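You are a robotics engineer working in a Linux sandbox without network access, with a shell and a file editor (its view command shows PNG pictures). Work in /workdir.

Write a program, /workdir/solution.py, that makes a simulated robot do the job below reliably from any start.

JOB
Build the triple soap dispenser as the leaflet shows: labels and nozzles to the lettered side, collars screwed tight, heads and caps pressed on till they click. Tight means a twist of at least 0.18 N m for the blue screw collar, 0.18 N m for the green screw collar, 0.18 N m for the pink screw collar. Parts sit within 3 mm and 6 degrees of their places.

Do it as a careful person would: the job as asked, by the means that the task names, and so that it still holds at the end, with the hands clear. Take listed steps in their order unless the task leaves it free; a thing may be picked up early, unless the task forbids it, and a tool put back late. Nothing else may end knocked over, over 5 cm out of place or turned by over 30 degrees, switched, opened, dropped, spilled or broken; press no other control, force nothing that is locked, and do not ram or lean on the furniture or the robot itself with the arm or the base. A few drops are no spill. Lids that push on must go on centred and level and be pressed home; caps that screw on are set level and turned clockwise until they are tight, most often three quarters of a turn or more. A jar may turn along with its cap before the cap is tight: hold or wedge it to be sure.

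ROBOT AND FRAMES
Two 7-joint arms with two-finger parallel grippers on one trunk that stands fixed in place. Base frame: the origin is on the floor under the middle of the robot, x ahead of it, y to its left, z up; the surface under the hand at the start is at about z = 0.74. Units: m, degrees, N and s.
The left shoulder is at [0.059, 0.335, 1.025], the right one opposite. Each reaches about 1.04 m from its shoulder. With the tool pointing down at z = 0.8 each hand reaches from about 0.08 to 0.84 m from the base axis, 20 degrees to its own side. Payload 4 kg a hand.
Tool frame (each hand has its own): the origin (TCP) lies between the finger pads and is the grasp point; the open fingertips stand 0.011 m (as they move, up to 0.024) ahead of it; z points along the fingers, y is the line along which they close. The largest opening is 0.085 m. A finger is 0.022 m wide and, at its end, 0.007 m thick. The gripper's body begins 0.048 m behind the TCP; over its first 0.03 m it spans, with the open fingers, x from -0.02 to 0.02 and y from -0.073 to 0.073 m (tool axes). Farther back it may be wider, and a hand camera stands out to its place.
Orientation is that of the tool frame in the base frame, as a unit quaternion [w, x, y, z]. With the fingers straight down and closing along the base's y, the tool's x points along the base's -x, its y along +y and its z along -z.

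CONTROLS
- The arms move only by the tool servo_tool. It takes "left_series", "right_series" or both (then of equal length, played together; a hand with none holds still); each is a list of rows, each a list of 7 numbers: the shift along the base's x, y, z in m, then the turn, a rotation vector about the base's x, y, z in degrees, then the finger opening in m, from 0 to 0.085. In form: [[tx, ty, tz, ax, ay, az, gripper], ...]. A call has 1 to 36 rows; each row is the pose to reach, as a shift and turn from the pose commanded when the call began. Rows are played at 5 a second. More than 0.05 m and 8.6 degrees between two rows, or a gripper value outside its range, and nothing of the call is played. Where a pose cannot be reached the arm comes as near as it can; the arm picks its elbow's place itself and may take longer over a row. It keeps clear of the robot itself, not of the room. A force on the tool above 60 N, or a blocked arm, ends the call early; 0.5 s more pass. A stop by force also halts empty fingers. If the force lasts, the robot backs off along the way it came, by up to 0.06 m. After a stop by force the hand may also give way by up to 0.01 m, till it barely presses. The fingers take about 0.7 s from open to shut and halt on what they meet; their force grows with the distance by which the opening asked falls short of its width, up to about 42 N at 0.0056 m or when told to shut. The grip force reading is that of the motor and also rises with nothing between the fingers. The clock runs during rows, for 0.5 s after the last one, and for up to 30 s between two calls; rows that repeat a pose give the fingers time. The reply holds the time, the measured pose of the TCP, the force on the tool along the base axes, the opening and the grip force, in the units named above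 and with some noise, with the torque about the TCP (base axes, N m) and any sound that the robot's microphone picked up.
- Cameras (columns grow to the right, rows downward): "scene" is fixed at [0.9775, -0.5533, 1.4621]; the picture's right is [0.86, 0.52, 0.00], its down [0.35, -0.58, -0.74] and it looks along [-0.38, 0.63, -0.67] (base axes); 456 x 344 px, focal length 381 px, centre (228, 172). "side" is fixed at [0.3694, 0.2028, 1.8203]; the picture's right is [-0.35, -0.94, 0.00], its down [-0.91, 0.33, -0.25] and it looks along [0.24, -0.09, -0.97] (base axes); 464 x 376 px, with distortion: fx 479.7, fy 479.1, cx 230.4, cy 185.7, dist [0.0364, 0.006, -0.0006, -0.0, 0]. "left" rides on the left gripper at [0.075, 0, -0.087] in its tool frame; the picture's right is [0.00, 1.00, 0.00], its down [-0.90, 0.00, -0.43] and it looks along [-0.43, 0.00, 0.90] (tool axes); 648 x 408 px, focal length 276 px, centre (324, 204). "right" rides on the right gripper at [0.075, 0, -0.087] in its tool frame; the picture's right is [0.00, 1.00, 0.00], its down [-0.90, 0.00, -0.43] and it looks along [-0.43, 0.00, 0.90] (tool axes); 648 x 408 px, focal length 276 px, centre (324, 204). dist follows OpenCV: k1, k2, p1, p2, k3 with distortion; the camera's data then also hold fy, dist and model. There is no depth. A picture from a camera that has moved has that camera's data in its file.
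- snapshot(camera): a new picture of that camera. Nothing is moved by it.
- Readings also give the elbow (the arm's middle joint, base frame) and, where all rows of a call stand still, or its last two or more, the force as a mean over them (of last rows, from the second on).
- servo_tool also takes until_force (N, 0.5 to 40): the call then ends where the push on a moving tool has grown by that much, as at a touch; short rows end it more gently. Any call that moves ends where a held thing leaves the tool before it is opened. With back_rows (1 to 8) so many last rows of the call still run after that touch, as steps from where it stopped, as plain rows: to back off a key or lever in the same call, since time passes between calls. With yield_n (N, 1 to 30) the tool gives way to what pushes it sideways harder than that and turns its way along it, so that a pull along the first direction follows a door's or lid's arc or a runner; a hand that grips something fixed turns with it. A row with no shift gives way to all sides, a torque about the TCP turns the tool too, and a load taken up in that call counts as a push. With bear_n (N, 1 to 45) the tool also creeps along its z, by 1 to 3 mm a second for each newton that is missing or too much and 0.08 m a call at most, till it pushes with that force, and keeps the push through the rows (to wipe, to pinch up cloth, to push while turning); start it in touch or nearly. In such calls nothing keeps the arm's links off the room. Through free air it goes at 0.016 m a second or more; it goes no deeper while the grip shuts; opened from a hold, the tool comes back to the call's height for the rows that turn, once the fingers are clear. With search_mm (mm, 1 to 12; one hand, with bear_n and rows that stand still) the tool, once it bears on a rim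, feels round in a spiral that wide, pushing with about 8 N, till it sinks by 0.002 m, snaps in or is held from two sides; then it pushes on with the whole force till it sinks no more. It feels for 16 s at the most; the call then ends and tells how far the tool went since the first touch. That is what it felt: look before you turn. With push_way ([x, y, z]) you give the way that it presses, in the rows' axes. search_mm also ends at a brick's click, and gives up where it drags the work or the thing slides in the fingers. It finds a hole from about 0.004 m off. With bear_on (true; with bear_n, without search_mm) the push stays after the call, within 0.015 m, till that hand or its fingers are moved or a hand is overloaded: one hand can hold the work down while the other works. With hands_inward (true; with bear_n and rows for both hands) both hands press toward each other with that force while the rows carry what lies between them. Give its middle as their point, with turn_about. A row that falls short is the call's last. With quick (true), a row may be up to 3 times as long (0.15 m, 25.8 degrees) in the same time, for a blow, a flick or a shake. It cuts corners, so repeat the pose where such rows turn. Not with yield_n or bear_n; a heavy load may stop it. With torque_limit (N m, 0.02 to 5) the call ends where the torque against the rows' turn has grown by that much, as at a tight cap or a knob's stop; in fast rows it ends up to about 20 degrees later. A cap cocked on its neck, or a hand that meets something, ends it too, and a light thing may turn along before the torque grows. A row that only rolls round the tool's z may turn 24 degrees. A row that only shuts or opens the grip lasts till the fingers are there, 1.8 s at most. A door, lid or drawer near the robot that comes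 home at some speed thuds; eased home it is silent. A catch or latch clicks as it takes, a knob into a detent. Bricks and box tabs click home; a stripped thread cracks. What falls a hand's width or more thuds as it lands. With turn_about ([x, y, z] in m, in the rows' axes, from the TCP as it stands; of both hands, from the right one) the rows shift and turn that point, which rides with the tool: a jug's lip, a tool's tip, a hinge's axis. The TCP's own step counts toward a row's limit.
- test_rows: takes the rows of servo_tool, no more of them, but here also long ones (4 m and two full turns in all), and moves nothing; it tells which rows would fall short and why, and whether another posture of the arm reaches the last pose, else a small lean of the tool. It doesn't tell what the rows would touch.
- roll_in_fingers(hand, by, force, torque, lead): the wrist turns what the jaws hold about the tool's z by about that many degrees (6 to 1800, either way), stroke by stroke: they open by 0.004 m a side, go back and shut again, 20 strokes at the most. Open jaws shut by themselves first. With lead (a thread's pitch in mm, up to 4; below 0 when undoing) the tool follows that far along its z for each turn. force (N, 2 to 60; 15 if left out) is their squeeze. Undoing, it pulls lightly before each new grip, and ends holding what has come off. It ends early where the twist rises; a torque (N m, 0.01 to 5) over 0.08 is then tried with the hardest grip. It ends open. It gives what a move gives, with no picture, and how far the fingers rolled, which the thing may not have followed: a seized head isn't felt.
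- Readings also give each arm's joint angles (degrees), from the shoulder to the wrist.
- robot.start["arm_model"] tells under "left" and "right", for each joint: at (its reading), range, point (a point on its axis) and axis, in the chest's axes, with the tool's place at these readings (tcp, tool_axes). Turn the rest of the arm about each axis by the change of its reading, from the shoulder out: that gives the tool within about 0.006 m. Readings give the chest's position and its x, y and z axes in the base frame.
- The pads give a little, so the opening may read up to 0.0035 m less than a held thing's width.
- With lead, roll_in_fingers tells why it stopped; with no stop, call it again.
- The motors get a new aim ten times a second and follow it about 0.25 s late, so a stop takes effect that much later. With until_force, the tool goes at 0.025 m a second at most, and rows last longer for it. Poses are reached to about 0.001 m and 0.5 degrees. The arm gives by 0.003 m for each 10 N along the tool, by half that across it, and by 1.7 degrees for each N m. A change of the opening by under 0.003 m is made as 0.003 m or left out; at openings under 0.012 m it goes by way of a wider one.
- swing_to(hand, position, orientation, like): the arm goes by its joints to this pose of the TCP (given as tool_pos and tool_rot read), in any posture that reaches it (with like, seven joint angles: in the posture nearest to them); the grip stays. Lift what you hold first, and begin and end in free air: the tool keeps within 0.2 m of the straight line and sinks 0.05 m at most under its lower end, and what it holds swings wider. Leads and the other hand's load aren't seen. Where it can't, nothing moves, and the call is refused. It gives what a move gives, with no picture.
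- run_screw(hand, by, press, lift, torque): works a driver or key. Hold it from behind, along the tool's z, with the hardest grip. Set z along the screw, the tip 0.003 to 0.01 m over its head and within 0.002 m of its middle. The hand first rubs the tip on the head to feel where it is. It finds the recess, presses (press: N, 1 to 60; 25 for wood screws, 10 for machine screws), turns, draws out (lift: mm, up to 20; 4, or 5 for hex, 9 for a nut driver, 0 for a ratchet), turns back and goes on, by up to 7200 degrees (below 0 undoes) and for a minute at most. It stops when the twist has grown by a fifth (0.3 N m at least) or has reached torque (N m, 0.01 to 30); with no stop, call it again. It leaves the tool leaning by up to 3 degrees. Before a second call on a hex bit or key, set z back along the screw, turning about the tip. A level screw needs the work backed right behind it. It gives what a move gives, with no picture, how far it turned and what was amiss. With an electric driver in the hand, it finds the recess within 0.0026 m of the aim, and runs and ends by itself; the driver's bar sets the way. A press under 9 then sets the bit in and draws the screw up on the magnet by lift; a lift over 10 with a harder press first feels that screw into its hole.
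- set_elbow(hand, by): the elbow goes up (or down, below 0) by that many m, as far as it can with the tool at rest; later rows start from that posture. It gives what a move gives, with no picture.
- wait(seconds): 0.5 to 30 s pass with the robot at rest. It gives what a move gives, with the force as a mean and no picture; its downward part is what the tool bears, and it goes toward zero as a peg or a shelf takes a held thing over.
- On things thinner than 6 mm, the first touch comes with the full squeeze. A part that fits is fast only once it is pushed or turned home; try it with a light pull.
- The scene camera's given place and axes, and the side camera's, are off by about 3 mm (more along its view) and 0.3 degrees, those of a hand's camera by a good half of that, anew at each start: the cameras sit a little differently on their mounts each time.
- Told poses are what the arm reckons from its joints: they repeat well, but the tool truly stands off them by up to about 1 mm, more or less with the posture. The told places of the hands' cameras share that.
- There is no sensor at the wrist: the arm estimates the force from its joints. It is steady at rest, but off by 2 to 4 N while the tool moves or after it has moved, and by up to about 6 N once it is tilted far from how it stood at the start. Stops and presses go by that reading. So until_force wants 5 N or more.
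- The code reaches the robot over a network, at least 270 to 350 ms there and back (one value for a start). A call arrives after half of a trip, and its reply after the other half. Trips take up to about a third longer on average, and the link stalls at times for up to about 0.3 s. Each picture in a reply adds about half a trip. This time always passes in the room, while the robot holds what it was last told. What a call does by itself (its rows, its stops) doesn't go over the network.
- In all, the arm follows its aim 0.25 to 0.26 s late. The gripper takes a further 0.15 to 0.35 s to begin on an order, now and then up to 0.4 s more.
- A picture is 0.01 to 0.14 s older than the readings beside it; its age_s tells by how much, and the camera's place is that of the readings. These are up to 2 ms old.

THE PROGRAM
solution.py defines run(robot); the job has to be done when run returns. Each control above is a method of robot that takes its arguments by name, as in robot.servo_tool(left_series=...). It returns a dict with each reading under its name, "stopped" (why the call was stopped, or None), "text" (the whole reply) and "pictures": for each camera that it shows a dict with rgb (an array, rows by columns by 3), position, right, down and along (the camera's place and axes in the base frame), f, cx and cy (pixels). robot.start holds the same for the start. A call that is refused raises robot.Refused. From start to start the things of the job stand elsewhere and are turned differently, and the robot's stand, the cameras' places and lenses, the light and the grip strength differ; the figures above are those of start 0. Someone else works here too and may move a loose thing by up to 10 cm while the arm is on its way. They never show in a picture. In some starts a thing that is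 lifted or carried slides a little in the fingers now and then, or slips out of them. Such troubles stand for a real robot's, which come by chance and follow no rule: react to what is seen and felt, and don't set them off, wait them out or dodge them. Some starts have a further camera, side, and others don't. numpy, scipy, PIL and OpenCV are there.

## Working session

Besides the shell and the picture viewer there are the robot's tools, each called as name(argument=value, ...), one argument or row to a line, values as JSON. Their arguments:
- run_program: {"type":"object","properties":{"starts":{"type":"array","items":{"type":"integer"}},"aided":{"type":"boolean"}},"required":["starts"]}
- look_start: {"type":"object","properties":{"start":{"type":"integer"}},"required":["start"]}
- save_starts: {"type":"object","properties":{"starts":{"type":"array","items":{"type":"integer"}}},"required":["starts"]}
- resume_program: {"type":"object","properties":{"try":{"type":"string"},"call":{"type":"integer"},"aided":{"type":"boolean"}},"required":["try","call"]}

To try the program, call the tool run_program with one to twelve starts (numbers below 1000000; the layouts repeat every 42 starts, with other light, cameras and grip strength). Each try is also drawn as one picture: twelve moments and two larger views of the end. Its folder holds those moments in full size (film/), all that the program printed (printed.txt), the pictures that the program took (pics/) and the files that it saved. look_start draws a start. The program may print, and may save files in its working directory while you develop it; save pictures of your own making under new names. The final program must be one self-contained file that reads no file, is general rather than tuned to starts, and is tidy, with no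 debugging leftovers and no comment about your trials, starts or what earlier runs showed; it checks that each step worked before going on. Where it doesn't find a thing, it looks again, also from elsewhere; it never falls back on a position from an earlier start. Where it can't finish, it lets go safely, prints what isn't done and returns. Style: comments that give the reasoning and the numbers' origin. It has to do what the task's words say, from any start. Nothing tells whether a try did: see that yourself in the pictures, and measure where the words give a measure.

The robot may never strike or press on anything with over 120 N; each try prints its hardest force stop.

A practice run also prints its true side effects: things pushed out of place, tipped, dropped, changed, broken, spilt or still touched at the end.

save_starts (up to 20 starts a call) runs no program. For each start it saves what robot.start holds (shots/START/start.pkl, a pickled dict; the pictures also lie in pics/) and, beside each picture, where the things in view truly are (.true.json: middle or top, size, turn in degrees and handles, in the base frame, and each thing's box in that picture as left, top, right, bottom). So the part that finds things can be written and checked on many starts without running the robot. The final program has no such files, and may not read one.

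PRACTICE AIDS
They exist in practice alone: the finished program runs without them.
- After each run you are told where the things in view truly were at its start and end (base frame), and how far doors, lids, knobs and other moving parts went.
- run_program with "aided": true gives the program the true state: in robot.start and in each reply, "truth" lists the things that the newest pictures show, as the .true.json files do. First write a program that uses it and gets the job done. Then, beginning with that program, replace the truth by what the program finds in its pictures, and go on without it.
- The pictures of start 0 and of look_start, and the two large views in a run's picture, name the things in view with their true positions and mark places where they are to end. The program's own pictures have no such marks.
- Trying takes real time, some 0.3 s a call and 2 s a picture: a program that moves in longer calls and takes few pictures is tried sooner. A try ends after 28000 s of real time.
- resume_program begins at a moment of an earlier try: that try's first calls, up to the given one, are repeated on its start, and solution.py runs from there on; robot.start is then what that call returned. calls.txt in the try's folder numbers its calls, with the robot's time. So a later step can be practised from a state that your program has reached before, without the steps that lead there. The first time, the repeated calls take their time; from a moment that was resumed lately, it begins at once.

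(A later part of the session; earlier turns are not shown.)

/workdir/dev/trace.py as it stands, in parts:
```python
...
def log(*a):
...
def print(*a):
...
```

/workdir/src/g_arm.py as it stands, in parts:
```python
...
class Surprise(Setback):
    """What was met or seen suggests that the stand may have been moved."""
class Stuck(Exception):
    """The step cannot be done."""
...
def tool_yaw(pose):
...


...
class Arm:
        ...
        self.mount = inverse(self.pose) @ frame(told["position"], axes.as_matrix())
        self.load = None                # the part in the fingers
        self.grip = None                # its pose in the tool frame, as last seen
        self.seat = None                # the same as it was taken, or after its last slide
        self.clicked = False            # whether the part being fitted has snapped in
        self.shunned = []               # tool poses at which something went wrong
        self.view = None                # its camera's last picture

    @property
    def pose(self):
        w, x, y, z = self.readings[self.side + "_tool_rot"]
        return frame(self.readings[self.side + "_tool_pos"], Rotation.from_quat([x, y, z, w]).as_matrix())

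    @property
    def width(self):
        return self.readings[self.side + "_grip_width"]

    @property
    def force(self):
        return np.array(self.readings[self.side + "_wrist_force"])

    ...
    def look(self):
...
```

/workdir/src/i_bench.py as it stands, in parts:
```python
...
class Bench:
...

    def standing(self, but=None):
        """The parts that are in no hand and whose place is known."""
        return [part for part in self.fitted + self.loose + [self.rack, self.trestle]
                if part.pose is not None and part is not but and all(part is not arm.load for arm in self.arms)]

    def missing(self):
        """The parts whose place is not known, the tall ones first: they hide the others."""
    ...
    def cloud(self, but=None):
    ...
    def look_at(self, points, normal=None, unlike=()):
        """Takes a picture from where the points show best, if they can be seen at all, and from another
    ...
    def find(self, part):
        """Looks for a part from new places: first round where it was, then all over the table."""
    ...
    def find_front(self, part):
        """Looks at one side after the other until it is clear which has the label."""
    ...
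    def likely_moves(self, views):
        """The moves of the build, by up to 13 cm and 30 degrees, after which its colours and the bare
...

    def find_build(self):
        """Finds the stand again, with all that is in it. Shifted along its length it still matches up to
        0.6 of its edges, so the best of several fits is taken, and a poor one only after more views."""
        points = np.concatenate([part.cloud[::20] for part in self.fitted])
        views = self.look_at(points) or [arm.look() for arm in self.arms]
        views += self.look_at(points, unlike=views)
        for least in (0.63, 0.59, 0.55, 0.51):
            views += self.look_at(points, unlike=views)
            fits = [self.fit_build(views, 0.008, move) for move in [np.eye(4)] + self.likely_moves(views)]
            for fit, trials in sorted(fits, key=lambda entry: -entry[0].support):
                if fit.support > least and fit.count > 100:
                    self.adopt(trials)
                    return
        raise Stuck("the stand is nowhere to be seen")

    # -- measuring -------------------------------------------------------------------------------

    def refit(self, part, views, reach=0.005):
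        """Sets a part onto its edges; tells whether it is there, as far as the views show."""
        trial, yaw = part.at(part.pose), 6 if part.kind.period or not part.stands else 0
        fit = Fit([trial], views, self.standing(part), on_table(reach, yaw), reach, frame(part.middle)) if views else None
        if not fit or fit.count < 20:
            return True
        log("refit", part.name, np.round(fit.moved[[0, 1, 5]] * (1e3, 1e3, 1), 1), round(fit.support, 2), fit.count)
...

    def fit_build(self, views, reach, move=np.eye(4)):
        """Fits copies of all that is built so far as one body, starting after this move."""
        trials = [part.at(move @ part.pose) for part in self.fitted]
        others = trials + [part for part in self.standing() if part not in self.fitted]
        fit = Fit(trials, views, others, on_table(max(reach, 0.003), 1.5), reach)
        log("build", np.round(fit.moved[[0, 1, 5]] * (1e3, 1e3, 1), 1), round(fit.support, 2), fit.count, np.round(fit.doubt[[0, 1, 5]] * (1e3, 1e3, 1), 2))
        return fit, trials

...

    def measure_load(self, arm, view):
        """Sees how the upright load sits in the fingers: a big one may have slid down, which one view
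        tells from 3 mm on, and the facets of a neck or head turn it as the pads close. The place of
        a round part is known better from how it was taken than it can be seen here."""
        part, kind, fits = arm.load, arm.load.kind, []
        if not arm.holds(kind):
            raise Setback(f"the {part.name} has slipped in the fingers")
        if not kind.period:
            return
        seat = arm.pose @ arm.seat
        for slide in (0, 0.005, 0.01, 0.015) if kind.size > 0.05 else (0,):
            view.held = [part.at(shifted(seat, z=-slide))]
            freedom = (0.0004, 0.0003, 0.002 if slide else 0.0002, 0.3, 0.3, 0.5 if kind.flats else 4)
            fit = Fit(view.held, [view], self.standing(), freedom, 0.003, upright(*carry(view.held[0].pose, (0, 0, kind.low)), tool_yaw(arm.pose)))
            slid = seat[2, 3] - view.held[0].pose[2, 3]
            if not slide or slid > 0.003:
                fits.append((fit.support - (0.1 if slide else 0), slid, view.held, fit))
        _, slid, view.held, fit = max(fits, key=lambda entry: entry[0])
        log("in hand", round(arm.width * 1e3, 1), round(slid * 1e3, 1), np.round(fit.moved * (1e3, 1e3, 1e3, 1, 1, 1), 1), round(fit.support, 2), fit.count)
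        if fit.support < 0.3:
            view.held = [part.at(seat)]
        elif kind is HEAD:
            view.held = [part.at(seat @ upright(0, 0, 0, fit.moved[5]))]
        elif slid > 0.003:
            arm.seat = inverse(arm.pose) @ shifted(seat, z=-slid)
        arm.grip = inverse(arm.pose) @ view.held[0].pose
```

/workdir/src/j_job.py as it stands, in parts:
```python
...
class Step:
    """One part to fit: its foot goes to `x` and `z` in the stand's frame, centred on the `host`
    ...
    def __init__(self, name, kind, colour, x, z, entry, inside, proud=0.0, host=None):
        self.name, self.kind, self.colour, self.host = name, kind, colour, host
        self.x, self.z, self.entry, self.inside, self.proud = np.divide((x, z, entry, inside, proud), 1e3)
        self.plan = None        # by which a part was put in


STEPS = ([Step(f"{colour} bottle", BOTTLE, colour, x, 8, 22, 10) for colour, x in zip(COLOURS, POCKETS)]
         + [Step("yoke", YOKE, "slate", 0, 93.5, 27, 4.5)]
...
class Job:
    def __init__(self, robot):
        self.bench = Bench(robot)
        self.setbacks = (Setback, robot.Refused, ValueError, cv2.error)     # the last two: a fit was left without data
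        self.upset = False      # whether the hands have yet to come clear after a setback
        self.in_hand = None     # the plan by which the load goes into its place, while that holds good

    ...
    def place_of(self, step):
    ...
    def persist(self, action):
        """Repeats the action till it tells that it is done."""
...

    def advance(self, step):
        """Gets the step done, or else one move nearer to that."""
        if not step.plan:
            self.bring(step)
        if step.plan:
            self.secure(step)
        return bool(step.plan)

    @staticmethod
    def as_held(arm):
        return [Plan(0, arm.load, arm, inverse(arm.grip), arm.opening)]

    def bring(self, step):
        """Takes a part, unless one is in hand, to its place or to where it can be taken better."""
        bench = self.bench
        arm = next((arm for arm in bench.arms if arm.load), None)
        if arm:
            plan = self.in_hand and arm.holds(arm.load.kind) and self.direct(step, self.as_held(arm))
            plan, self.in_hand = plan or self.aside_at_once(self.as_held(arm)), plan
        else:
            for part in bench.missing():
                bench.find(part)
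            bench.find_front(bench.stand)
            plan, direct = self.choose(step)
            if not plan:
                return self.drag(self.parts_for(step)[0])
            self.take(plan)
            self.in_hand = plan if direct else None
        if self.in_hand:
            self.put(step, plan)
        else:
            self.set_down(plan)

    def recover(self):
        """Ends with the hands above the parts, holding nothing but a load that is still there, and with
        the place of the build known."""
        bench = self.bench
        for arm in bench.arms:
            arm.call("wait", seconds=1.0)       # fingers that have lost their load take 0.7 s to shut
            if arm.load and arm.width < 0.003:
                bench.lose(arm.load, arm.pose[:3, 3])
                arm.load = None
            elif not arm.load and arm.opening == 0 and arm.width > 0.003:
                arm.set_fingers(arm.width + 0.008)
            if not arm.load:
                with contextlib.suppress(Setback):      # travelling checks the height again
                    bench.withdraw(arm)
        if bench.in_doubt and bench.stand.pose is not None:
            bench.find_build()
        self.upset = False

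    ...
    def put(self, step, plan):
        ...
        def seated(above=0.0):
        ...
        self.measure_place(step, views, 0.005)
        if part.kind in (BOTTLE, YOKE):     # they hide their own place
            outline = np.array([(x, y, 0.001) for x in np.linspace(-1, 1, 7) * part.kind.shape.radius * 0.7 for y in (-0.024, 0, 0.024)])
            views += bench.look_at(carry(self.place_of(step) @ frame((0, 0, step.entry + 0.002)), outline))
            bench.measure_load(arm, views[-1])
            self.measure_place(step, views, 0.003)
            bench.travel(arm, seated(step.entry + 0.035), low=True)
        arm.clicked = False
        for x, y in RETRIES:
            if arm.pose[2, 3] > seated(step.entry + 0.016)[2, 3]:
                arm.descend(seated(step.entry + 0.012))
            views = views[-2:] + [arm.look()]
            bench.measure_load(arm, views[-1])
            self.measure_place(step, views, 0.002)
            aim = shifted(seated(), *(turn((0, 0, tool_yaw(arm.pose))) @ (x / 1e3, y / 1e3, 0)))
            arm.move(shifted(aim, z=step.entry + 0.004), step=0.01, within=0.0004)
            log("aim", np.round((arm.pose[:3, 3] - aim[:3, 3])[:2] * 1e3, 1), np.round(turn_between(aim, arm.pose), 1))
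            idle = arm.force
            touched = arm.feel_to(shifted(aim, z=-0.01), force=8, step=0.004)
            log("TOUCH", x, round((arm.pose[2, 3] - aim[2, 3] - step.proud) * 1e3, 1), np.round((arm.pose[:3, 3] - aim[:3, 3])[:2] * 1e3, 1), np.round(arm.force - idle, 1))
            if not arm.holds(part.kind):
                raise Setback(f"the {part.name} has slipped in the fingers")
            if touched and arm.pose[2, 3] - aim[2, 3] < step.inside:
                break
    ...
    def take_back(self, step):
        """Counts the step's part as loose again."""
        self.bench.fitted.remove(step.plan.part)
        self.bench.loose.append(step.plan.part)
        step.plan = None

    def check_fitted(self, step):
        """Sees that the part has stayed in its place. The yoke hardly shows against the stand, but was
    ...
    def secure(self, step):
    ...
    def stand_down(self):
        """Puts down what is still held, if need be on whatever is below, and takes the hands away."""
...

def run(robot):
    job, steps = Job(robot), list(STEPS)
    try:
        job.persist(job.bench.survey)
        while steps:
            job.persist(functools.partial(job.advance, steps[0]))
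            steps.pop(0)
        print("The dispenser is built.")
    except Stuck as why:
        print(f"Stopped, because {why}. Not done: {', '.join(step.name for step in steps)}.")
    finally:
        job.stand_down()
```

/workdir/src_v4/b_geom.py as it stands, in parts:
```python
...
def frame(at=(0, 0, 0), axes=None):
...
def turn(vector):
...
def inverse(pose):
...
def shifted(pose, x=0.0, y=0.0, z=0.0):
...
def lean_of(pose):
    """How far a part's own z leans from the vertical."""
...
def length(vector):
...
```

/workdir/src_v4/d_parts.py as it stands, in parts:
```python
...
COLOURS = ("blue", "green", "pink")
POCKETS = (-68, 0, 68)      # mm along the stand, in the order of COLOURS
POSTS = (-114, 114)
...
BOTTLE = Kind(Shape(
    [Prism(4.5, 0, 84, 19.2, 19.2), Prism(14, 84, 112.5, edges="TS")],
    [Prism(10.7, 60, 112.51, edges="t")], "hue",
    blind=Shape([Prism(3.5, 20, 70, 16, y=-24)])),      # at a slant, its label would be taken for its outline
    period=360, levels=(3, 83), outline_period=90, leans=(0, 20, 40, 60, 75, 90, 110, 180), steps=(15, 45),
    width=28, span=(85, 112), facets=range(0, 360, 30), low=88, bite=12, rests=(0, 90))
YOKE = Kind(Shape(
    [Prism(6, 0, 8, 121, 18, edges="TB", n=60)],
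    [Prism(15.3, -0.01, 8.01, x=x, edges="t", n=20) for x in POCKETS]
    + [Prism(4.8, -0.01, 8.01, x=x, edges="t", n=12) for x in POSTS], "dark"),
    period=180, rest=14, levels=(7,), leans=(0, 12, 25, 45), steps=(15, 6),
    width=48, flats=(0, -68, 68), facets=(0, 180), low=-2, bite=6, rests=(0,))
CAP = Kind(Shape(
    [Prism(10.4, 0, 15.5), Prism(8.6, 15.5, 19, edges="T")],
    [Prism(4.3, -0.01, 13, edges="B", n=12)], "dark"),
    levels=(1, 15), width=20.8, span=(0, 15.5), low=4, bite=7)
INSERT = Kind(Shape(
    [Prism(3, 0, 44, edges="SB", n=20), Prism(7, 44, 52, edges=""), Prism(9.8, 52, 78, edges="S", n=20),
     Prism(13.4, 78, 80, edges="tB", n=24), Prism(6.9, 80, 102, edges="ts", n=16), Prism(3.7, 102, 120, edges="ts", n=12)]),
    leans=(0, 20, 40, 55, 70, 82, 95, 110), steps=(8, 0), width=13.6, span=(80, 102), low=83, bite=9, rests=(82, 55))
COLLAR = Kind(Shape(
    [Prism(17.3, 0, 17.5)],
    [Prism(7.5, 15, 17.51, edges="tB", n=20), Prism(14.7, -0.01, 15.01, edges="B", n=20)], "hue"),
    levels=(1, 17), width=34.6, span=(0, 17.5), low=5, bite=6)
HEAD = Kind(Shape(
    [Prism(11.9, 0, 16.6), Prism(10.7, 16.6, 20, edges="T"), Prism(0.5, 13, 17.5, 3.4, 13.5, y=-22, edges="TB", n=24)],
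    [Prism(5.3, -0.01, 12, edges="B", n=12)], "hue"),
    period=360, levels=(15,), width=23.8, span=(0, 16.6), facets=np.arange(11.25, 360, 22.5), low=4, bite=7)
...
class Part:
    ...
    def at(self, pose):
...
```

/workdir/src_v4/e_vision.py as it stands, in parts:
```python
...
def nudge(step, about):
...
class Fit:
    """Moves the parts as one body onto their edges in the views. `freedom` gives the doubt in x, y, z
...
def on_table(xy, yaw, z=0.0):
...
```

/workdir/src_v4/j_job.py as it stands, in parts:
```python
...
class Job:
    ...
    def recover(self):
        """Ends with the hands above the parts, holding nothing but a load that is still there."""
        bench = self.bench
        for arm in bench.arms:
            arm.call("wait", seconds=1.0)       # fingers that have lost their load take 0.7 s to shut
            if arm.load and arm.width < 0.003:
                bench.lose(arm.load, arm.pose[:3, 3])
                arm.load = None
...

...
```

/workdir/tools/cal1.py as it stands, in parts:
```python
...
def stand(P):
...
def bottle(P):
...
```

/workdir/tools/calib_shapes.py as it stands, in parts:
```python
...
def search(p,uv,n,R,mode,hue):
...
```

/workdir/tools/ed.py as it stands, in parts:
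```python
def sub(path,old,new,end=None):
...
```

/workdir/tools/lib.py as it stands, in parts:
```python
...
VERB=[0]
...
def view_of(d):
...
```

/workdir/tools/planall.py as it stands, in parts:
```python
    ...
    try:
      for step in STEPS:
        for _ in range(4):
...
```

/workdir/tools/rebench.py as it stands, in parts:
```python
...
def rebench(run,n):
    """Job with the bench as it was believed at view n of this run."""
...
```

```bash
cd /workdir && cat tools/odd.py | head -20; python3 tools/odd.py '035_*' | cut -c1-400
```

```text
import sys,re,glob
# compact list of unusual events; one line per TAKE
for f in sorted(glob.glob(f'/workdir/runs/{sys.argv[1]}/log.txt')):
    print('==',f.split('/')[-2]); take=''; ev=[]; seen=False; nb=0
    def flush():
        global ev
        m=re.search(r'lean (\d+) (\d+)',take)
        if ev or (m and m.groups()!=('0','0')): print(re.sub(' +',' ',take).replace('TAKE ','').replace('cost ','c').replace('tilt ','t').replace(' lean 0 0','').split(' roll')[0],'|',' '.join(ev)[:330])
        ev=[]
    for l in open(f):
        l=l.rstrip()
        if ' TAKE ' in l: flush(); take=l; seen=False; nb=0; continue
        if 'PRINT' in l and 'left the tool' not in l and 'is built' not in l: ev.append('['+l.split('PRINT ')[1].replace('Setback: ','')[:70]+']')
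        if 'TESTDROP' in l: ev.append('TD')
        if ' DRAG ' in l: ev.append('DRAG')
        m=re.search(r'FOUND (.*) \[.*\] (\d+)',l)
        if m: ev.append('F:'+m.group(1).split()[-1][:3]+m.group(2))
        if ' TOP ' in l: ev.append('TOP'+l.split()[-1]); nb=0
        if ' bear ' in l:
            nb+=1
== 035_start128
 176 green bottle right c1.0 t0 0 |  210 reply set_elbow ['hand', 'by'] ['right hand out of reach, approached as far as the arm can: row 1']
 342 cap right c2.7 t0 0 | b3
 405 cap left c2.9 t0 0 | b5
 466 insert right c4.7 t0 0 |  485 reply set_elbow ['hand', 'by'] ['right hand out of reach, approached as far as the arm can: row 1']
 526 insert right c4.7 t0 0 |  557 reply set_elbow ['hand', 'by'] ['right hand out of reach, approached as far as the arm can: row 1']
 626 blue collar right c2.5 t0 0 | T5.8
 1090 blue head left c1.4 t0 0 | b5x yaw-3.8 [the blue head has turned]
 1164 blue head left c0.7 t0 0 | b5x yaw-5.2 [the blue head has turned]
 1219 blue head left c0.7 t0 0 | b5x TOP0  1278 reply set_elbow ['hand', 'by'] ['left hand out of reach, approached as far as the arm can: row 1'] b4
 1295 green head left c1.4 t-10 -10 | b5x TOP0 b4 yaw3.4
 1375 pink head right c1.4 t0 0 | b5
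== 035_start129
 138 green bottle left c1.2 t0 0 |  172 reply set_elbow ['hand', 'by'] ['left hand out of reach, approached as far as the arm can: row 1']
 318 cap left c2.6 t0 0 |  332 reply set_elbow ['hand', 'by'] ['left hand out of reach, approached as far as the arm can: row 1'] b4
 377 cap left c2.7 t0 0 | b4
 435 insert right c4.7 t0 0 | DROP@469(thud) F:ins82
 667 insert right c24.3 t-7 -7 lean 82 82 |  768 reply set_elbow ['hand', 'by'] ['right hand out of reach, approached as far as the arm can: row 1'] F:ins82
 873 insert left c7.5 t37 -45 lean 82 0 |  905 reply set_elbow ['hand', 'by'] ['left hand out of reach, approached as far as the arm can: row 1']
 925 blue collar left c2.0 t0 0 |  955 reply set_elbow ['hand', 'by'] ['left hand out of reach, approached as far as the arm can: row 1']
 1357 blue head left c2.2 t-10 -10 |  1386 reply set_elbow ['hand', 'by'] ['left hand out of reach, approached as far as the arm can: row 1'] b4
 1414 green head left c1.7 t0 0 |  1424 reply set_elbow ['hand', 'by'] ['left hand out of reach, approached as far as the arm can: row 1'] b5
== 035_start130
 238 pink bottle left c1.2 t-20 -20 | F:bot0
 357 yoke left c3.6 t-10 -10 |  368 reply set_elbow ['hand', 'by'] ['left hand out of reach, approached as far as the arm can: row 1']
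 410 cap left c2.7 t0 0 | b3
 461 cap right c3.6 t-10 -10 | b4
 1089 blue head right c3.1 t10 10 | b5
 1150 green head right c1.4 t-10 -10 | b5
 1211 pink head right c1.2 t0 0 | b5
== 035_start131
 161 green bottle left c0.7 t0 0 | DROP@202  226 reply set_elbow ['hand', 'by'] ['left hand out of reach, approached as far as the arm can: row 1'] [Stopped, because the stand is nowhere to be seen. Not done: green bott]
== 035_start132
 148 green bottle left c1.2 t0 0 | T18.8 T18.8 T18.6 T18.7 T18.6 T18.4 T18.4 T18.4 T18.8 T20.6 [the green bottle does not go in] F:bot0
 502 cap right c3.7 t-20 -20 | T5.6 T6.0 b4
 582 cap left c2.7 t0 0 |  596 reply set_elbow ['hand', 'by'] ['left hand out of reach, approached as far as the arm can: row 1'] b3
 1218 blue head left c2.4 t-20 -20 | b4
 1336 pink head right c1.6 t0 0 | b4
== 035_start133
 70 blue bottle right c2.8 t-20 -20 |  112 reply set_elbow ['hand', 'by'] ['right hand out of reach, approached as far as the arm can: row 1']
 340 cap right c2.8 t0 0 | b5
 591 blue collar right c1.9 t0 0 | T6.7 T7.2 T6.4 T7.0 T7.1
 1072 blue head right c2.2 t10 10 | b5
 1133 green head right c13.9 t-38 -38 | [something is in the way of the hand]
 1178 green head right c14.4 t38 38 | [something is in the way of the hand]
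 1309 green head right c17.4 t-38 -38 |  1373 reply set_elbow ['hand', 'by'] ['right hand out of reach, approached as far as the arm can: row 1'] b5x TOP-10 BLOCKED@1422 b6x [the green head has not clicked] yaw3.7 [the green head has turned]
 1436 green head left c0.9 t-10 -10 | b5x yaw3.3 [the green head has turned]
 1496 green head left c0.9 t-10 -10 | b5
 1544 pink head left c2.4 t0 0 | b4x TOP0 b4
== 035_start134
 228 pink bottle right c0.8 t0 0 |  254 reply set_elbow ['hand', 'by'] ['right hand out of reach, approached as far as the arm can: row 1'] yaw2.6
 280 yoke left c3.2 t0 0 |  311 reply set_elbow ['hand', 'by'] ['left hand out of reach, approached as far as the arm can: row 1']
 386 cap left c4.5 t10 10 | b4
 596 blue collar left c2.1 t0 0 | T6.0
 771 green collar right c2.7 t0 0 | T6.2
 1081 blue head right c1.8 t0 0 | b4
== 035_start135
 148 green bottle left c0.7 t0 0 | yaw-3.5
 265 yoke left c3.9 t-10 -10 |  276 reply set_elbow ['hand', 'by'] ['left hand out of reach, approached as far as the arm can: row 1']  304 reply set_elbow ['hand', 'by'] ['left hand out of reach, approached as far as the arm can: row 1']
 324 cap left c2.7 t0 0 | b4
 1019 blue head right c2.5 t10 10 |  1051 reply set_elbow ['hand', 'by'] ['right hand out of reach, approached as far as the arm can: row 1'] b3
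 1079 green head right c1.9 t0 0 | b4
 1139 pink head right c1.5 t10 10 |  1150 reply set_elbow ['hand', 'by'] ['right hand out of reach, approached as far as the arm can: row 1'] b4
== 035_start136
 376 cap right c2.8 t0 0 | b3
 584 blue collar right c2.6 t10 10 |  646 reply set_elbow ['hand', 'by'] ['left hand out of reach, approached as far as the arm can: row 1']
 731 green collar right c2.4 t0 0 | T6.6
 1037 blue head right c2.8 t20 20 | b5
 1099 green head right c1.5 t0 0 | b5x TOP0 b4
 1183 pink head left c1.1 t0 0 | b5
== 035_start137
 74 blue bottle right c0.6 t0 0 |  98 reply set_elbow ['hand', 'by'] ['right hand out of reach, approached as far as the arm can: row 1']
 418 insert right c4.6 t0 0 |  434 reply set_elbow ['hand', 'by'] ['right hand out of reach, approached as far as the arm can: row 1']
 568 blue collar right c2.4 t0 0 | [the blue collar is not where it was] F:col0
 1071 blue head left c1.6 t0 0 | b4
 1128 green head left c2.4 t-10 -10 | b4
 1184 pink head right c4.3 t-10 -10 | b3
== 035_start138
 143 green bottle right c0.9 t-10 -10 |  158 reply set_elbow ['hand', 'by'] ['right hand out of reach, approached as far as the arm can: row 1']
 308 cap left c3.1 t0 0 | T5.8 b5
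 886 pink collar left c2.6 t-10 -10 |  920 reply set_elbow ['hand', 'by'] ['left hand out of reach, approached as far as the arm can: row 1'] T5.5
 1055 blue head right c1.7 t0 0 | b5
 1116 green head right c1.9 t0 0 | b5
 1178 pink head right c2.1 t0 0 |  1209 reply set_elbow ['hand', 'by'] ['right hand out of reach, approached as far as the arm can: row 1'] b3
== 035_start139
 75 blue bottle left c1.2 t-10 -10 |  123 reply set_elbow ['hand', 'by'] ['left hand out of reach, approached as far as the arm can: row 1']
 237 pink bottle left c5.0 t-30 -30 | T3.5
 338 cap left c3.1 t0 0 | [the cap is not where it was] F:cap0
 386 cap left c3.2 t0 0 | T6.1 T7.3 b4
 1140 blue head left c1.0 t0 0 | b5
 1199 green head right c4.6 t-20 -20 |  1244 reply set_elbow ['hand', 'by'] ['right hand out of reach, approached as far as the arm can: row 1']
 1261 pink head right c3.2 t30 30 | F:hea0
 1328 pink head left c2.2 t-10 -10 | b5x TOP-10 b4
```

```bash
cd /workdir && export OMP_NUM_THREADS=1 OPENBLAS_NUM_THREADS=1 && cat tools/showviews.py; O=1 python3 tools/showviews.py 035_start131 25 26 28 30
```

```text
exec(open('/workdir/tools/lib.py').read())
D=load_run(sys.argv[1]); ims=[]
for n in sys.argv[2:]:
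    v=view_of(D[int(n)]); im=overlay(v,(v.parts+v.held)*int(os.environ.get('O',0)),zoom=1)
    ims.append(lab(im,n))
    if os.environ.get('T'): print(n,[(t['name'],t['centre'],t['tilt']) for t in v.truth if os.environ['T'] in t['name']])
cv2.imwrite('/workdir/view/held.png',np.vstack([np.hstack((ims+[0*ims[0]]*3)[k:k+2]) for k in range(0,len(ims),2)]))
```

View /workdir/view/held.png

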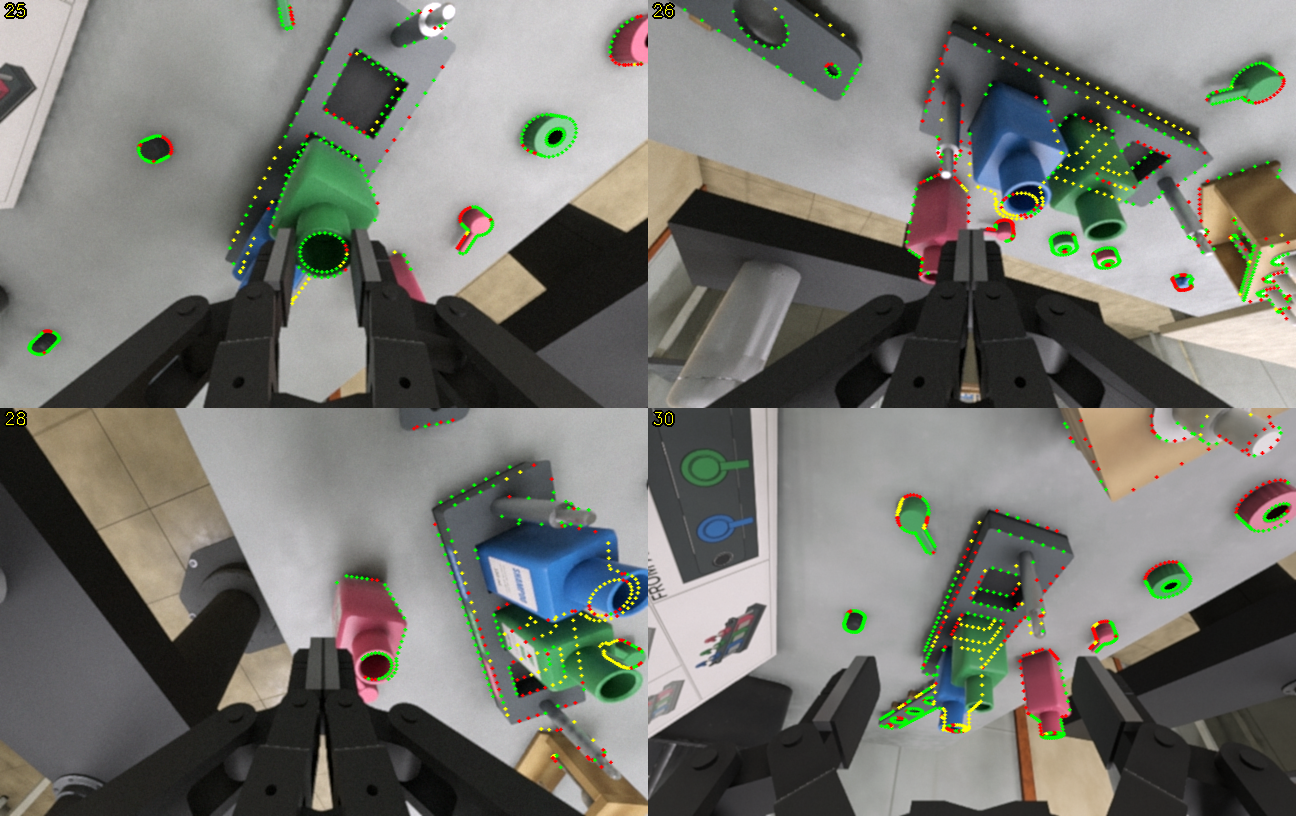

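```bash
cd /workdir && sed -n '/TAKE green bottle/,/TAKE pink bottle/p' runs/035_start132/log.txt | grep -v " build \|look_at\|travel\| put \|aim" | cut -c1-110 | awk 'NR<16 || NR>24' | head -40; echo; sed -n '/TAKE green head/,/TAKE pink head/p' runs/035_start133/log.txt | grep -v " build \|look_at\|travel\|aim\| put\|in hand" | cut -c1-170 | head -70
```

```text
   148 TAKE green bottle left cost 1.2 tilt 0 0 lean 0 0 roll 108 223
   155 # 21 left take 
   155 refit green bottle [ 0.3 -0.4 -3. ] 0.92 60
   161 # 22 left take 
   161 refit green bottle [0.4 0.  2. ] 0.9 68
   177 in hand 26.2 4.2 [ 0.7 -0.1  0.8 -0.2  0.2 -4.1] 0.68 52
   183 in hand 26.2 -0.0 [ 0.9 -0.3  0.  -0.3 -0.2 -0.1] 0.85 53
   189 in hand 26.2 -0.0 [ 0.7 -0.1  0.  -0.1  0.2 -4.3] 0.68 52
   195 TOUCH 0 18.8 [-0.2  0.2] [0.8 0.2 2.2]
   197 in hand 26.2 -0.0 [ 0.7 -0.2  0.  -0.1  0.2 -4.2] 0.74 52
   204 TOUCH 0 18.8 [ 0.4 -0.3] [-0.5  0.4  1.6]
   206 in hand 26.2 -0.0 [ 0.7 -0.2  0.  -0.2  0.2 -3.5] 0.73 52
   212 TOUCH 0.8 18.6 [0.8 0.2] [0.1 0.3 1.8]
   215 in hand 26.2 -0.0 [ 0.7 -0.2  0.  -0.1  0.2 -4. ] 0.74 52
   221 TOUCH -0.8 18.7 [-0.3 -0. ] [0.1 0.  1.6]
   266 TOUCH 1.6 18.8 [0.4 0.3] [ 1.9 -1.3  0.7]
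   268 in hand 26.9 -0.1 [ 0.8 -0.2  0.1 -0.1  0.2 -3.8] 0.71 53
   274 TOUCH -1.6 20.6 [-0.7  0.3] [-0.7  0.   0.4]
   276 PRINT Setback: the green bottle does not go in
   306 SET DOWN -0.2
   315 sighting green bottle 0.65 [0.621 0.422 0.75 ]
   333 green bottle [(0.9, 0.7, 240, 0.79, 1), (0.73, 0.56, 247, 0.68, 2), (0.38, 0.3, 157, 0.53, 158), (0.35,
   333 FOUND green bottle [0.62 0.41 0.79] 0
   343 refit green bottle [-0.1  0.3  1.1] 0.79 88
   343 green bottle [(-0.35, 7.7), (0.0, 0.0), (0.0, 0.0), (0.0, 0.0)]
   347 refit green bottle [-0.3  0.3 -1.2] 0.73 86
   347 green bottle [(0.65, 5.4), (0.0, 0.0), (0.0, 0.0), (-0.34, 10.1)]
   347 TAKE green bottle left cost 1.2 tilt 0 0 lean 0 0 roll 81 194
   354 # 44 left take 
   354 refit green bottle [ 0.1 -0.2  1.4] 0.94 74
   360 # 45 left take 
   360 refit green bottle [ 0.2 -0.  -0.6] 0.9 74
   375 in hand 26.2 0.1 [ 0.4  0.  -0.1 -0.1 -0.1  1.1] 0.78 63
   380 in hand 26.2 0.1 [ 0.4  0.  -0.1 -0.1 -0.2  0.2] 0.92 62
   387 in hand 26.2 0.1 [ 0.3  0.  -0.1 -0.1  0.   1.1] 0.76 63
   395 TOUCH 0 -0.2 [-0.  -0.5] [-0.2  0.   2.3]
   399 # 49 left check_fitted 
   399 refit green bottle [ 0.1 -0.  -0.5] 0.89 64
   399 FITTED green bottle [ 0.1 -0. ] -0.5 False
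   404 refit pink bottle [0.5 0.6 0.2] 0.91 78

  1133 TAKE green head right cost 13.9 tilt -38 -38 lean 0 0 roll 79 210
  1138 # 96 right take 
  1138 refit green head [-0.1 -1.2  0.4] 1.0 91
  1143 PRINT Setback: something is in the way of the hand
  1178 TAKE green head right cost 14.4 tilt 38 38 lean 0 0 roll 259 30
  1206 # 100 right take 
  1206 refit green head [-0.3 -0.3 -0.9] 0.98 58
  1210 PRINT Setback: something is in the way of the hand
  1309 TAKE green head right cost 17.4 tilt -38 -38 lean 0 0 roll 79 210
  1346 # 106 right take 
  1346 refit green head [0.8 0.5 0.9] 1.0 90
  1356 # 107 right take 
  1356 refit green head [-0.8 -0.4 -1. ] 0.76 83
  1373   reply set_elbow ['hand', 'by'] ['right hand out of reach, approached as far as the arm can: row 1']
  1373   posture right [50.8, 30.5, 14.6, 94.2, 25.8, 24.5, -50.2] [0.2, -0.1672, 1.387]
  1378 refit green collar [-0.5 -0.6  0. ] 0.73 22
  1385 TOUCH 0 0.0 [0.3 0.3] [ 0.9 -0.9  1.3]
  1387 bear 14 [ 0.2 -0.2] [-0.3 -2.8 11.4] 0.0 False
  1389 bear 18 [-0.1 -0.7] [-1.2 -3.  16.9] 0.2 False
  1391 bear 22 [-0.3 -0.8] [-2.7 -5.1 21.1] 0.4 False
  1393 bear 26 [-0.7 -1.3] [-2.1 -2.9 24.9] 0.6 False
  1395 bear 30 [-0.5 -0.7] [-2.  -3.2 29.4] 0.6 False
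  1397 bear 6 [-0.5 -0.8] [ 1.6 -0.2  6.1] 0.1 False
  1403 # 110 right check_fitted 
  1403 refit green head [ 1.7 -0.3  1.7] 0.52 95
  1403 FITTED green head [ 1.7 -0.3] 1.7 False
  1403 TOP -10
  1412 bear 14 [-0.3  0.1] [-0.9 -1.7 12.2] 0.4 False
  1414 bear 22 [-0.2 -0.4] [-3.  -2.3 22.5] 0.4 False
  1416 bear 28 [-0.8 -0.6] [-1.9 -0.3 26.8] 1.8 False
  1418 bear 34 [-0.5 -0.1] [-4.4 -2.9 33.7] 1.9 False
  1420 bear 40 [-1.1 -0.7] [-2.8 -0.9 38.7] 2.0 False
  1422   reply servo_tool ['bear_n', 'push_way'] ['stopped in row 6 (right hand): the arm was blocked; the commanded pose is now the measured one']
  1422 bear 45 [-0.7 -0.2] [-2.8 -1.2  1.7] 1.5 False
  1424 bear 6 [-0.7 -0.3] [-2.1 -1.   6. ] 1.5 False
  1424 PRINT Setback: the green head has not clicked
  1432 # 111 right check_fitted 
  1432 refit green head [1.  0.6 2. ] 0.62 32
  1432 FITTED green head [2.7 0.2] 3.7 False
  1432 PRINT Setback: the green head has turned
  1436 TAKE green head left cost 0.9 tilt -10 -10 lean 0 0 roll 180 176
  1446 # 112 left take 
  1446 refit green head [ 0.3  1.5 -5.1] 0.83 88
  1453 # 113 left take 
  1453 refit green head [-0.1 -0.1 -0.7] 0.65 85
  1462 refit green collar [-0.7 -0.2 -0. ] 0.96 33
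  1467 refit green collar [-0.7 -0.2 -0. ] 0.95 59
  1474 TOUCH 0 1.2 [ 1.6 -1.2] [-0.7  0.4  1.6]
  1476 bear 14 [-0.2  0.1] [-1.8  1.2 15.5] 1.7 False
  1478 bear 18 [-0.5  0.3] [-2.7  1.8 19.9] 1.7 False
  1480 bear 22 [-0.7  0.5] [-2.9  2.  24.2] 2.1 False
  1482 bear 26 [-0.7  0.5] [-3.8  1.7 28.2] 2.6 False
  1484 bear 30 [-1.   0.4] [-4.5  2.5 32.6] 3.1 False
  1486 bear 6 [-1.1  0.6] [2.1 0.  9. ] 1.5 False
  1492 # 116 left check_fitted 
  1492 refit green head [ 0.3 -0.3  3.3] 0.72 89
  1492 FITTED green head [ 0.3 -0.3] 3.3 False
  1492 PRINT Setback: the green head has turned
  1496 TAKE green head left cost 0.9 tilt -10 -10 lean 0 0 roll 179 175
  1501 # 117 left take 
  1501 refit green head [ 0.1 -0.2 -0.2] 0.81 88
  1506 # 118 left take 
  1506 refit green head [-0.   0.1  0.1] 0.73 86
  1515 refit green collar [ 0. -1. -0.] 0.75 40
  1519 refit green collar [ 0.1 -1.1 -0. ] 0.82 73
  1526 TOUCH 0 -1.0 [ 0.4 -0.1] [-0.8  0.5  1.2]
  1528 bear 14 [-0.2  0.1] [-3.2  2.4 16.5] 0.4 False
  1530 bear 18 [-0.8  0.6] [-3.5  2.9 20.6] 0.5 False
  1532 bear 22 [-0.9  0.7] [-4.   3.1 24.1] 0.8 False
  1534 bear 26 [-1.   0.8] [-3.3  2.9 28.7] 1.1 False
```

```bash
cd /workdir && export OMP_NUM_THREADS=1 OPENBLAS_NUM_THREADS=1 && cat > /tmp/t.py <<'E'
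exec(open('/workdir/tools/rebench.py').read())
job,b,D=rebench('035_start131',28)
g=[p for p in b.loose if p.name=='green bottle'][0]; blue=b.fitted[1]
for known in (0,1):
    if known: g.pose=b.stand.pose@frame((0,0,.008))
    for ns in ((26,27,28),(26,27,28,29,30,31)):
        V=[view_of(D[n]) for n in ns]
        f,tr=b.fit_build(V,0.008); print(known,len(ns),'all',np.round(f.moved[[0,1,5]]*(1e3,1e3,1),1),round(f.support,2),f.count)
        t=b.stand.at(b.stand.pose); f=Fit([t],V,b.standing(b.stand),on_table(.008,1.5),.008); print('   stand',np.round(f.moved[[0,1,5]]*(1e3,1e3,1),1),round(f.support,2),f.count)
        t=b.stand.at(b.stand.pose); f=Fit([t],V,b.standing(b.stand),(.005,.005,.005,3,3,3),.008); print('   stand free',np.round(f.moved*(1e3,1e3,1e3,1,1,1),1),round(f.support,2),f.count)
        t=blue.at(blue.pose); f=Fit([t],V,b.standing(blue),(.001,.001,.002,4,4,2),.008); print('   blue',np.round(f.moved*(1e3,1e3,1e3,1,1,1),1),round(f.support,2),f.count)
        t=blue.at(blue.pose); f=Fit([t],V,b.standing(blue),on_table(.003,6),.003); print('   blue plain',np.round(f.moved*(1e3,1e3,1e3,1,1,1),1),round(f.support,2),f.count)
E
python3 /tmp/t.py; O=1 python3 tools/showviews.py 035_start132 23 24 25 26
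```

```text
0 3 all [ 2.5 -0.1 -1.8] 0.32 714
   stand [-0.7  0.   0. ] 0.5 523
   stand free [ 0.   0.   1.4 -0.  -0.4 -0. ] 0.54 523
   blue [-1.1 -0.4  2.3 -0.7  4.8  1.6] 0.72 178
   blue plain [4.5 0.  0.  0.  0.  1.9] 0.31 189
0 6 all [ 1.9 -0.1 -1.6] 0.33 1440
   stand [-0.6 -0.1 -0. ] 0.52 1034
   stand free [-0.2 -0.2  0.6  0.1 -0.4 -0.1] 0.57 1032
   blue [-1.2 -0.6  2.5 -0.9  4.9  1.5] 0.69 400
   blue plain [ 4.5  0.5  0.  -0.   0.   1.5] 0.29 409
1 3 all [ 2.5 -0.1 -1.7] 0.36 593
   stand [-0.6  0.   0. ] 0.59 393
   stand free [ 0.1  0.   1.5 -0.  -0.4 -0. ] 0.63 384
   blue [-1.  -0.5  2.3 -0.7  4.8  1.6] 0.72 177
   blue plain [4.5 0.  0.  0.  0.  1.9] 0.31 188
1 6 all [ 1.9 -0.1 -1.6] 0.37 1191
   stand [-0.5 -0.1 -0. ] 0.61 789
   stand free [-0.1 -0.2  0.6  0.1 -0.4 -0.1] 0.68 789
   blue [-1.3 -0.7  2.5 -0.9  4.9  1.4] 0.71 385
   blue plain [ 4.5  0.4  0.  -0.   0.   1.5] 0.3 392
```

View /workdir/view/held.png

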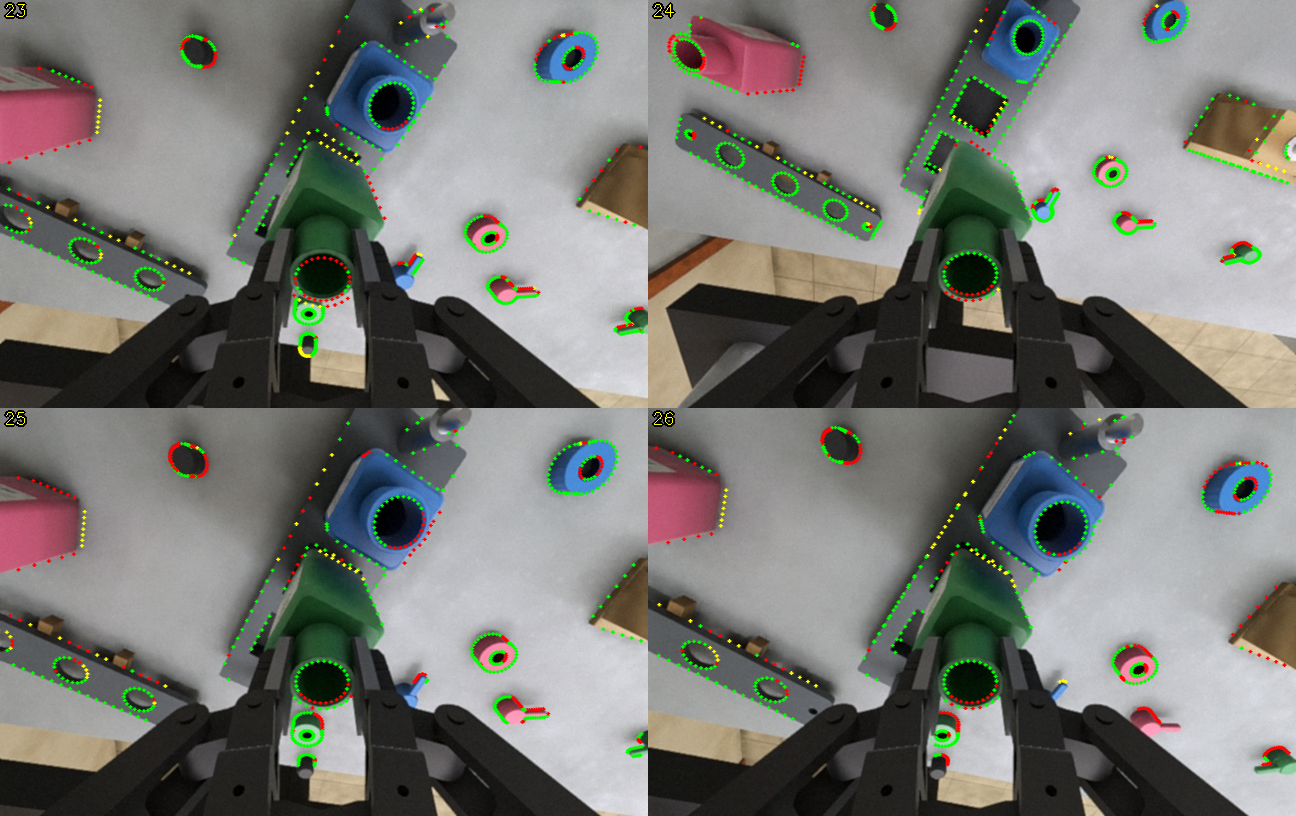

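```bash
cd /workdir && export OMP_NUM_THREADS=1 OPENBLAS_NUM_THREADS=1 && python3 - <<'E'
exec(open('/workdir/tools/ed.py').read())
sub('i_bench.py','''    def find_build(self):''','''    def find_build(self):
        """Finds the stand again, with all that is in it, and gives the views. Shifted along its length it
        still matches up to 0.6 of its edges, so the best of several fits is taken, and a poor one
        only after more views. Bottles may be askew till the yoke is on, so they are left out."""
        points = np.concatenate([part.cloud[::20] for part in self.fitted])
        views = self.look_at(points) or [arm.look() for arm in self.arms]
        views += self.look_at(points, unlike=views)
        for least in (0.63, 0.56, 0.48, 0.4):
            views += self.look_at(points, unlike=views)
            fits = [self.fit_build(views, 0.008, move, not self.yoked) for move in [np.eye(4)] + self.likely_moves(views)]
            fit, move = max(fits, key=lambda entry: entry[0].support * (entry[0].count > 100))
            if fit.support > least:
                self.move_build(move)
                return views
        raise Stuck("the stand is nowhere to be seen")

''',end='''    # -- measuring''')
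sub('i_bench.py','''    def fit_build(self, views, reach, move=np.eye(4)):''','''    def fit_build(self, views, reach, move=np.eye(4), stand_only=False):
        """Fits all that is built so far as one body, starting after this move; gives the fit and the whole move."""
        trials = [part.at(move @ part.pose) for part in self.fitted]
        others = trials + [part for part in self.standing() if part not in self.fitted]
        fit = Fit(trials[:1] if stand_only else trials, views, others, on_table(max(reach, 0.003), 1.5), reach)
        log("build", np.round(fit.moved[[0, 1, 5]] * (1e3, 1e3, 1), 1), round(fit.support, 2), fit.count, np.round(fit.doubt[[0, 1, 5]] * (1e3, 1e3, 1), 2))
        return fit, trials[0].pose @ inverse(self.stand.pose)

    def move_build(self, move):
        for part in self.fitted:
            part.pose = move @ part.pose

    def measure_build(self, views, reach):
        """One view finds 0.45 to 0.9 of the build's edges where it is in its place."""
        fit, move = self.fit_build(views, reach)
        if fit.support > 0.35:
            self.move_build(move)
        elif fit.count >= 20:
            raise Surprise("the stand is not where it was")

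    def askew(self, bottle, views):
        """Whether a bottle is wedged in its pocket, where it then leans by 5 degrees; if so, its pose follows."""
        trial = bottle.at(bottle.pose)
        fit = Fit([trial], views, self.standing(bottle), (0.001, 0.001, 0.002, 4, 4, 2), 0.008)
        log("lean", bottle.name, round(lean_of(trial.pose), 1), round(fit.support, 2), fit.count)
        if lean_of(trial.pose) > 2.5 and fit.support > 0.45:
            bottle.pose = trial.pose
        return not bottle.stands

''',end='''    def measure_load''')
sub('i_bench.py','''    def standing(self, but=None):''','''    @property
    def yoked(self):
        return any(part.kind is YOKE for part in self.fitted)

    def standing(self, but=None):''')
sub('j_job.py','''STEPS = (''','''def leaflet_steps():
    pockets = list(zip(COLOURS, POCKETS))
    return ([Step(f"{colour} bottle", BOTTLE, colour, x, 8, 22, 10) for colour, x in pockets]
            + [Step("yoke", YOKE, "slate", 0, 93.5, 27, 4.5)]
            + [Step(f"{side} cap", CAP, "black", x, 101.5, 12, 5.2, 1.7) for side, x in zip(("left", "right"), POSTS)]
            + [Step(f"{colour} bottle's insert", INSERT, "white", x, 42.5, 78, 5, host=BOTTLE) for colour, x in pockets]
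            + [Step(f"{colour} collar", COLLAR, colour, x, 113.8, 49, 4, host=BOTTLE) for colour, x in pockets]
            + [Step(f"{colour} head", HEAD, colour, x, 152, 11, 6, 1.2, host=COLLAR) for colour, x in pockets])


# Where to try next when a part lands on a rim: mm along the tool's level x and y and, for a bottle,
# degrees. The fits leave 0.7 mm and 3 degrees of play, and depth along the camera's view (x) is seen worst.
RETRIES = ((0, 0, 0), (0, 0, 3.5), (0, 0, -3.5), (0.8, 0, 0), (-0.8, 0, 0), (0, 0.8, 0), (0, -0.8, 0),
           (1.6, 0.6, 0), (-1.6, -0.6, 0), (1.6, -0.6, 0), (-1.6, 0.6, 0))
''',end='PITCH = ')
sub('j_job.py','''        self.plan = None        # by which a part was put in
''','''        self.plan = None        # by which a part was put in
        self.done = False
''')
sub('j_job.py','''        self.bench = Bench(robot)
''','''        self.bench, self.steps = Bench(robot), leaflet_steps()
''')
sub('j_job.py','''    def advance(self, step):''','''    def to_do(self):
        return [step for step in self.steps if not step.done]

    def advance(self):
        """Gets the next step done, or else one move nearer to that."""
        bench = self.bench
        if not any(arm.load for arm in bench.arms):
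            for part in bench.missing():
                bench.find(part)
        if bench.in_doubt:
            self.review()
        step = self.to_do()[0]
        if not step.plan:
            self.bring(step)
        if step.plan:
            self.secure(step)
            step.done = True
        return step.done

    def review(self):
        """Finds the build again. Till the yoke is on, a knock can also wedge a bottle in its pocket."""
        views = self.bench.find_build()
        for step in self.steps:
            if step.plan and not self.bench.yoked and self.bench.askew(step.plan.part, views):
                self.take_back(step)
        self.bench.in_doubt = False

''',end='''    @staticmethod
    def as_held''')
sub('j_job.py','''            for part in bench.missing():
                bench.find(part)
            bench.find_front(bench.stand)''','''            bench.find_front(bench.stand)''')
sub('j_job.py','''        if bench.in_doubt and bench.stand.pose is not None:
            bench.find_build()
''','')
sub('j_job.py','''        """Ends with the hands above the parts, holding nothing but a load that is still there, and with
        the place of the build known."""''','''        """Ends with the hands above the parts, holding nothing but a load that is still there."""''')
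sub('j_job.py','''        step.plan = None

    def check''','''        step.plan, step.done, self.in_hand = None, False, None

    def check''')
sub('j_job.py','for x, y in RETRIES:','for x, y, yaw in RETRIES:')
sub('j_job.py','''            aim = shifted(seated(), *(turn((0, 0, tool_yaw(arm.pose))) @ (x / 1e3, y / 1e3, 0)))
''','''            shift = turn((0, 0, tool_yaw(arm.pose))) @ (x / 1e3, y / 1e3, 0)
            aim = nudge(np.array([*shift, 0, 0, yaw * (part.kind is BOTTLE)]), self.place_of(step)[:3, 3]) @ seated()
''')
sub('j_job.py','''def run(robot):''','''def run(robot):
    job = Job(robot)
    try:
        job.persist(job.bench.survey)
        while job.to_do():
            job.persist(job.advance)
        print("The dispenser is built.")
    except Stuck as why:
        print(f"Stopped, because {why}. Not done: {', '.join(step.name for step in job.to_do())}.")
    finally:
        job.stand_down()
''',end='')
E
sed -i 's/for step in STEPS/for step in job.steps/' tools/planall.py tools/bow.py
cat > tools/refound.py <<'E'
exec(open('/workdir/tools/rebench.py').read())
import re,time
for run in sys.argv[1:]:
    L=open(f'/workdir/runs/{run}/log.txt').read().split('\n')
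    for k,l in enumerate(L):
        if 'REFOUND' in l:
            ns=[int(m[1]) for m in (re.search(r'# (\d+) \w+ look_at',x) for x in L[:k]) if m][-3:]
            job,b,D=rebench(run,ns[-1]); views=[view_of(D[n]) for n in ns]
            if b.yoked: continue
            fits=sorted([b.fit_build(views,0.008,m,True) for m in [np.eye(4)]+b.likely_moves(views)],key=lambda e:-e[0].support)
            t=[t for n in ns for t in D[n]['truth'] if 'stand' in t['name']][0]
            err=[(round(f.support,2),round(length((m@b.stand.pose)[:2,3]-t['centre'][:2])*1e3)) for f,m in fits]
            print(run[-3:],ns[0],len(b.fitted),err[0],fits[0][0].count,[e for e in err if e[1]>2][:1]); b.move_build(fits[0][1]); VERB[0]=1
            for p in b.fitted[1:]: b.askew(p,views)
            VERB[0]=0
E
python3 tools/refound.py 033_start124 033_start125 033_start127 034_start124 034_start125 034_start126
```

```text
124 17 1 (0.87, 0) 302 [(0.54, 7)]
124 35 3 (0.84, 0) 285 [(0.51, 11)]
     lean blue bottle 0.2 0.96 163
     lean green bottle 0.2 0.89 179
124 45 4 (0.9, 1) 188 [(0.39, 15)]
     lean blue bottle 0.7 0.9 83
     lean green bottle 0.6 0.85 126
     lean pink bottle 0.5 0.86 58
125 24 2 (0.88, 0) 556 [(0.41, 15)]
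     lean blue bottle 0.6 0.96 185
125 34 3 (0.9, 0) 373 [(0.53, 16)]
     lean blue bottle 1.5 0.97 46
     lean green bottle 0.4 0.9 156
127 19 1 (0.89, 1) 620 [(0.57, 10)]
127 30 1 (0.87, 1) 568 [(0.59, 7)]
127 41 2 (0.91, 0) 412 [(0.44, 4)]
     lean blue bottle 0.3 0.93 178
127 52 3 (0.86, 0) 361 [(0.55, 6)]
     lean blue bottle 0.6 0.97 171
     lean green bottle 0.5 0.95 181
124 17 1 (0.86, 0) 507 [(0.53, 9)]
125 24 2 (0.83, 1) 506 [(0.62, 4)]
     lean blue bottle 0.4 0.91 156
126 23 2 (0.79, 0) 497 [(0.39, 5)]
     lean blue bottle 0.4 0.76 200
```

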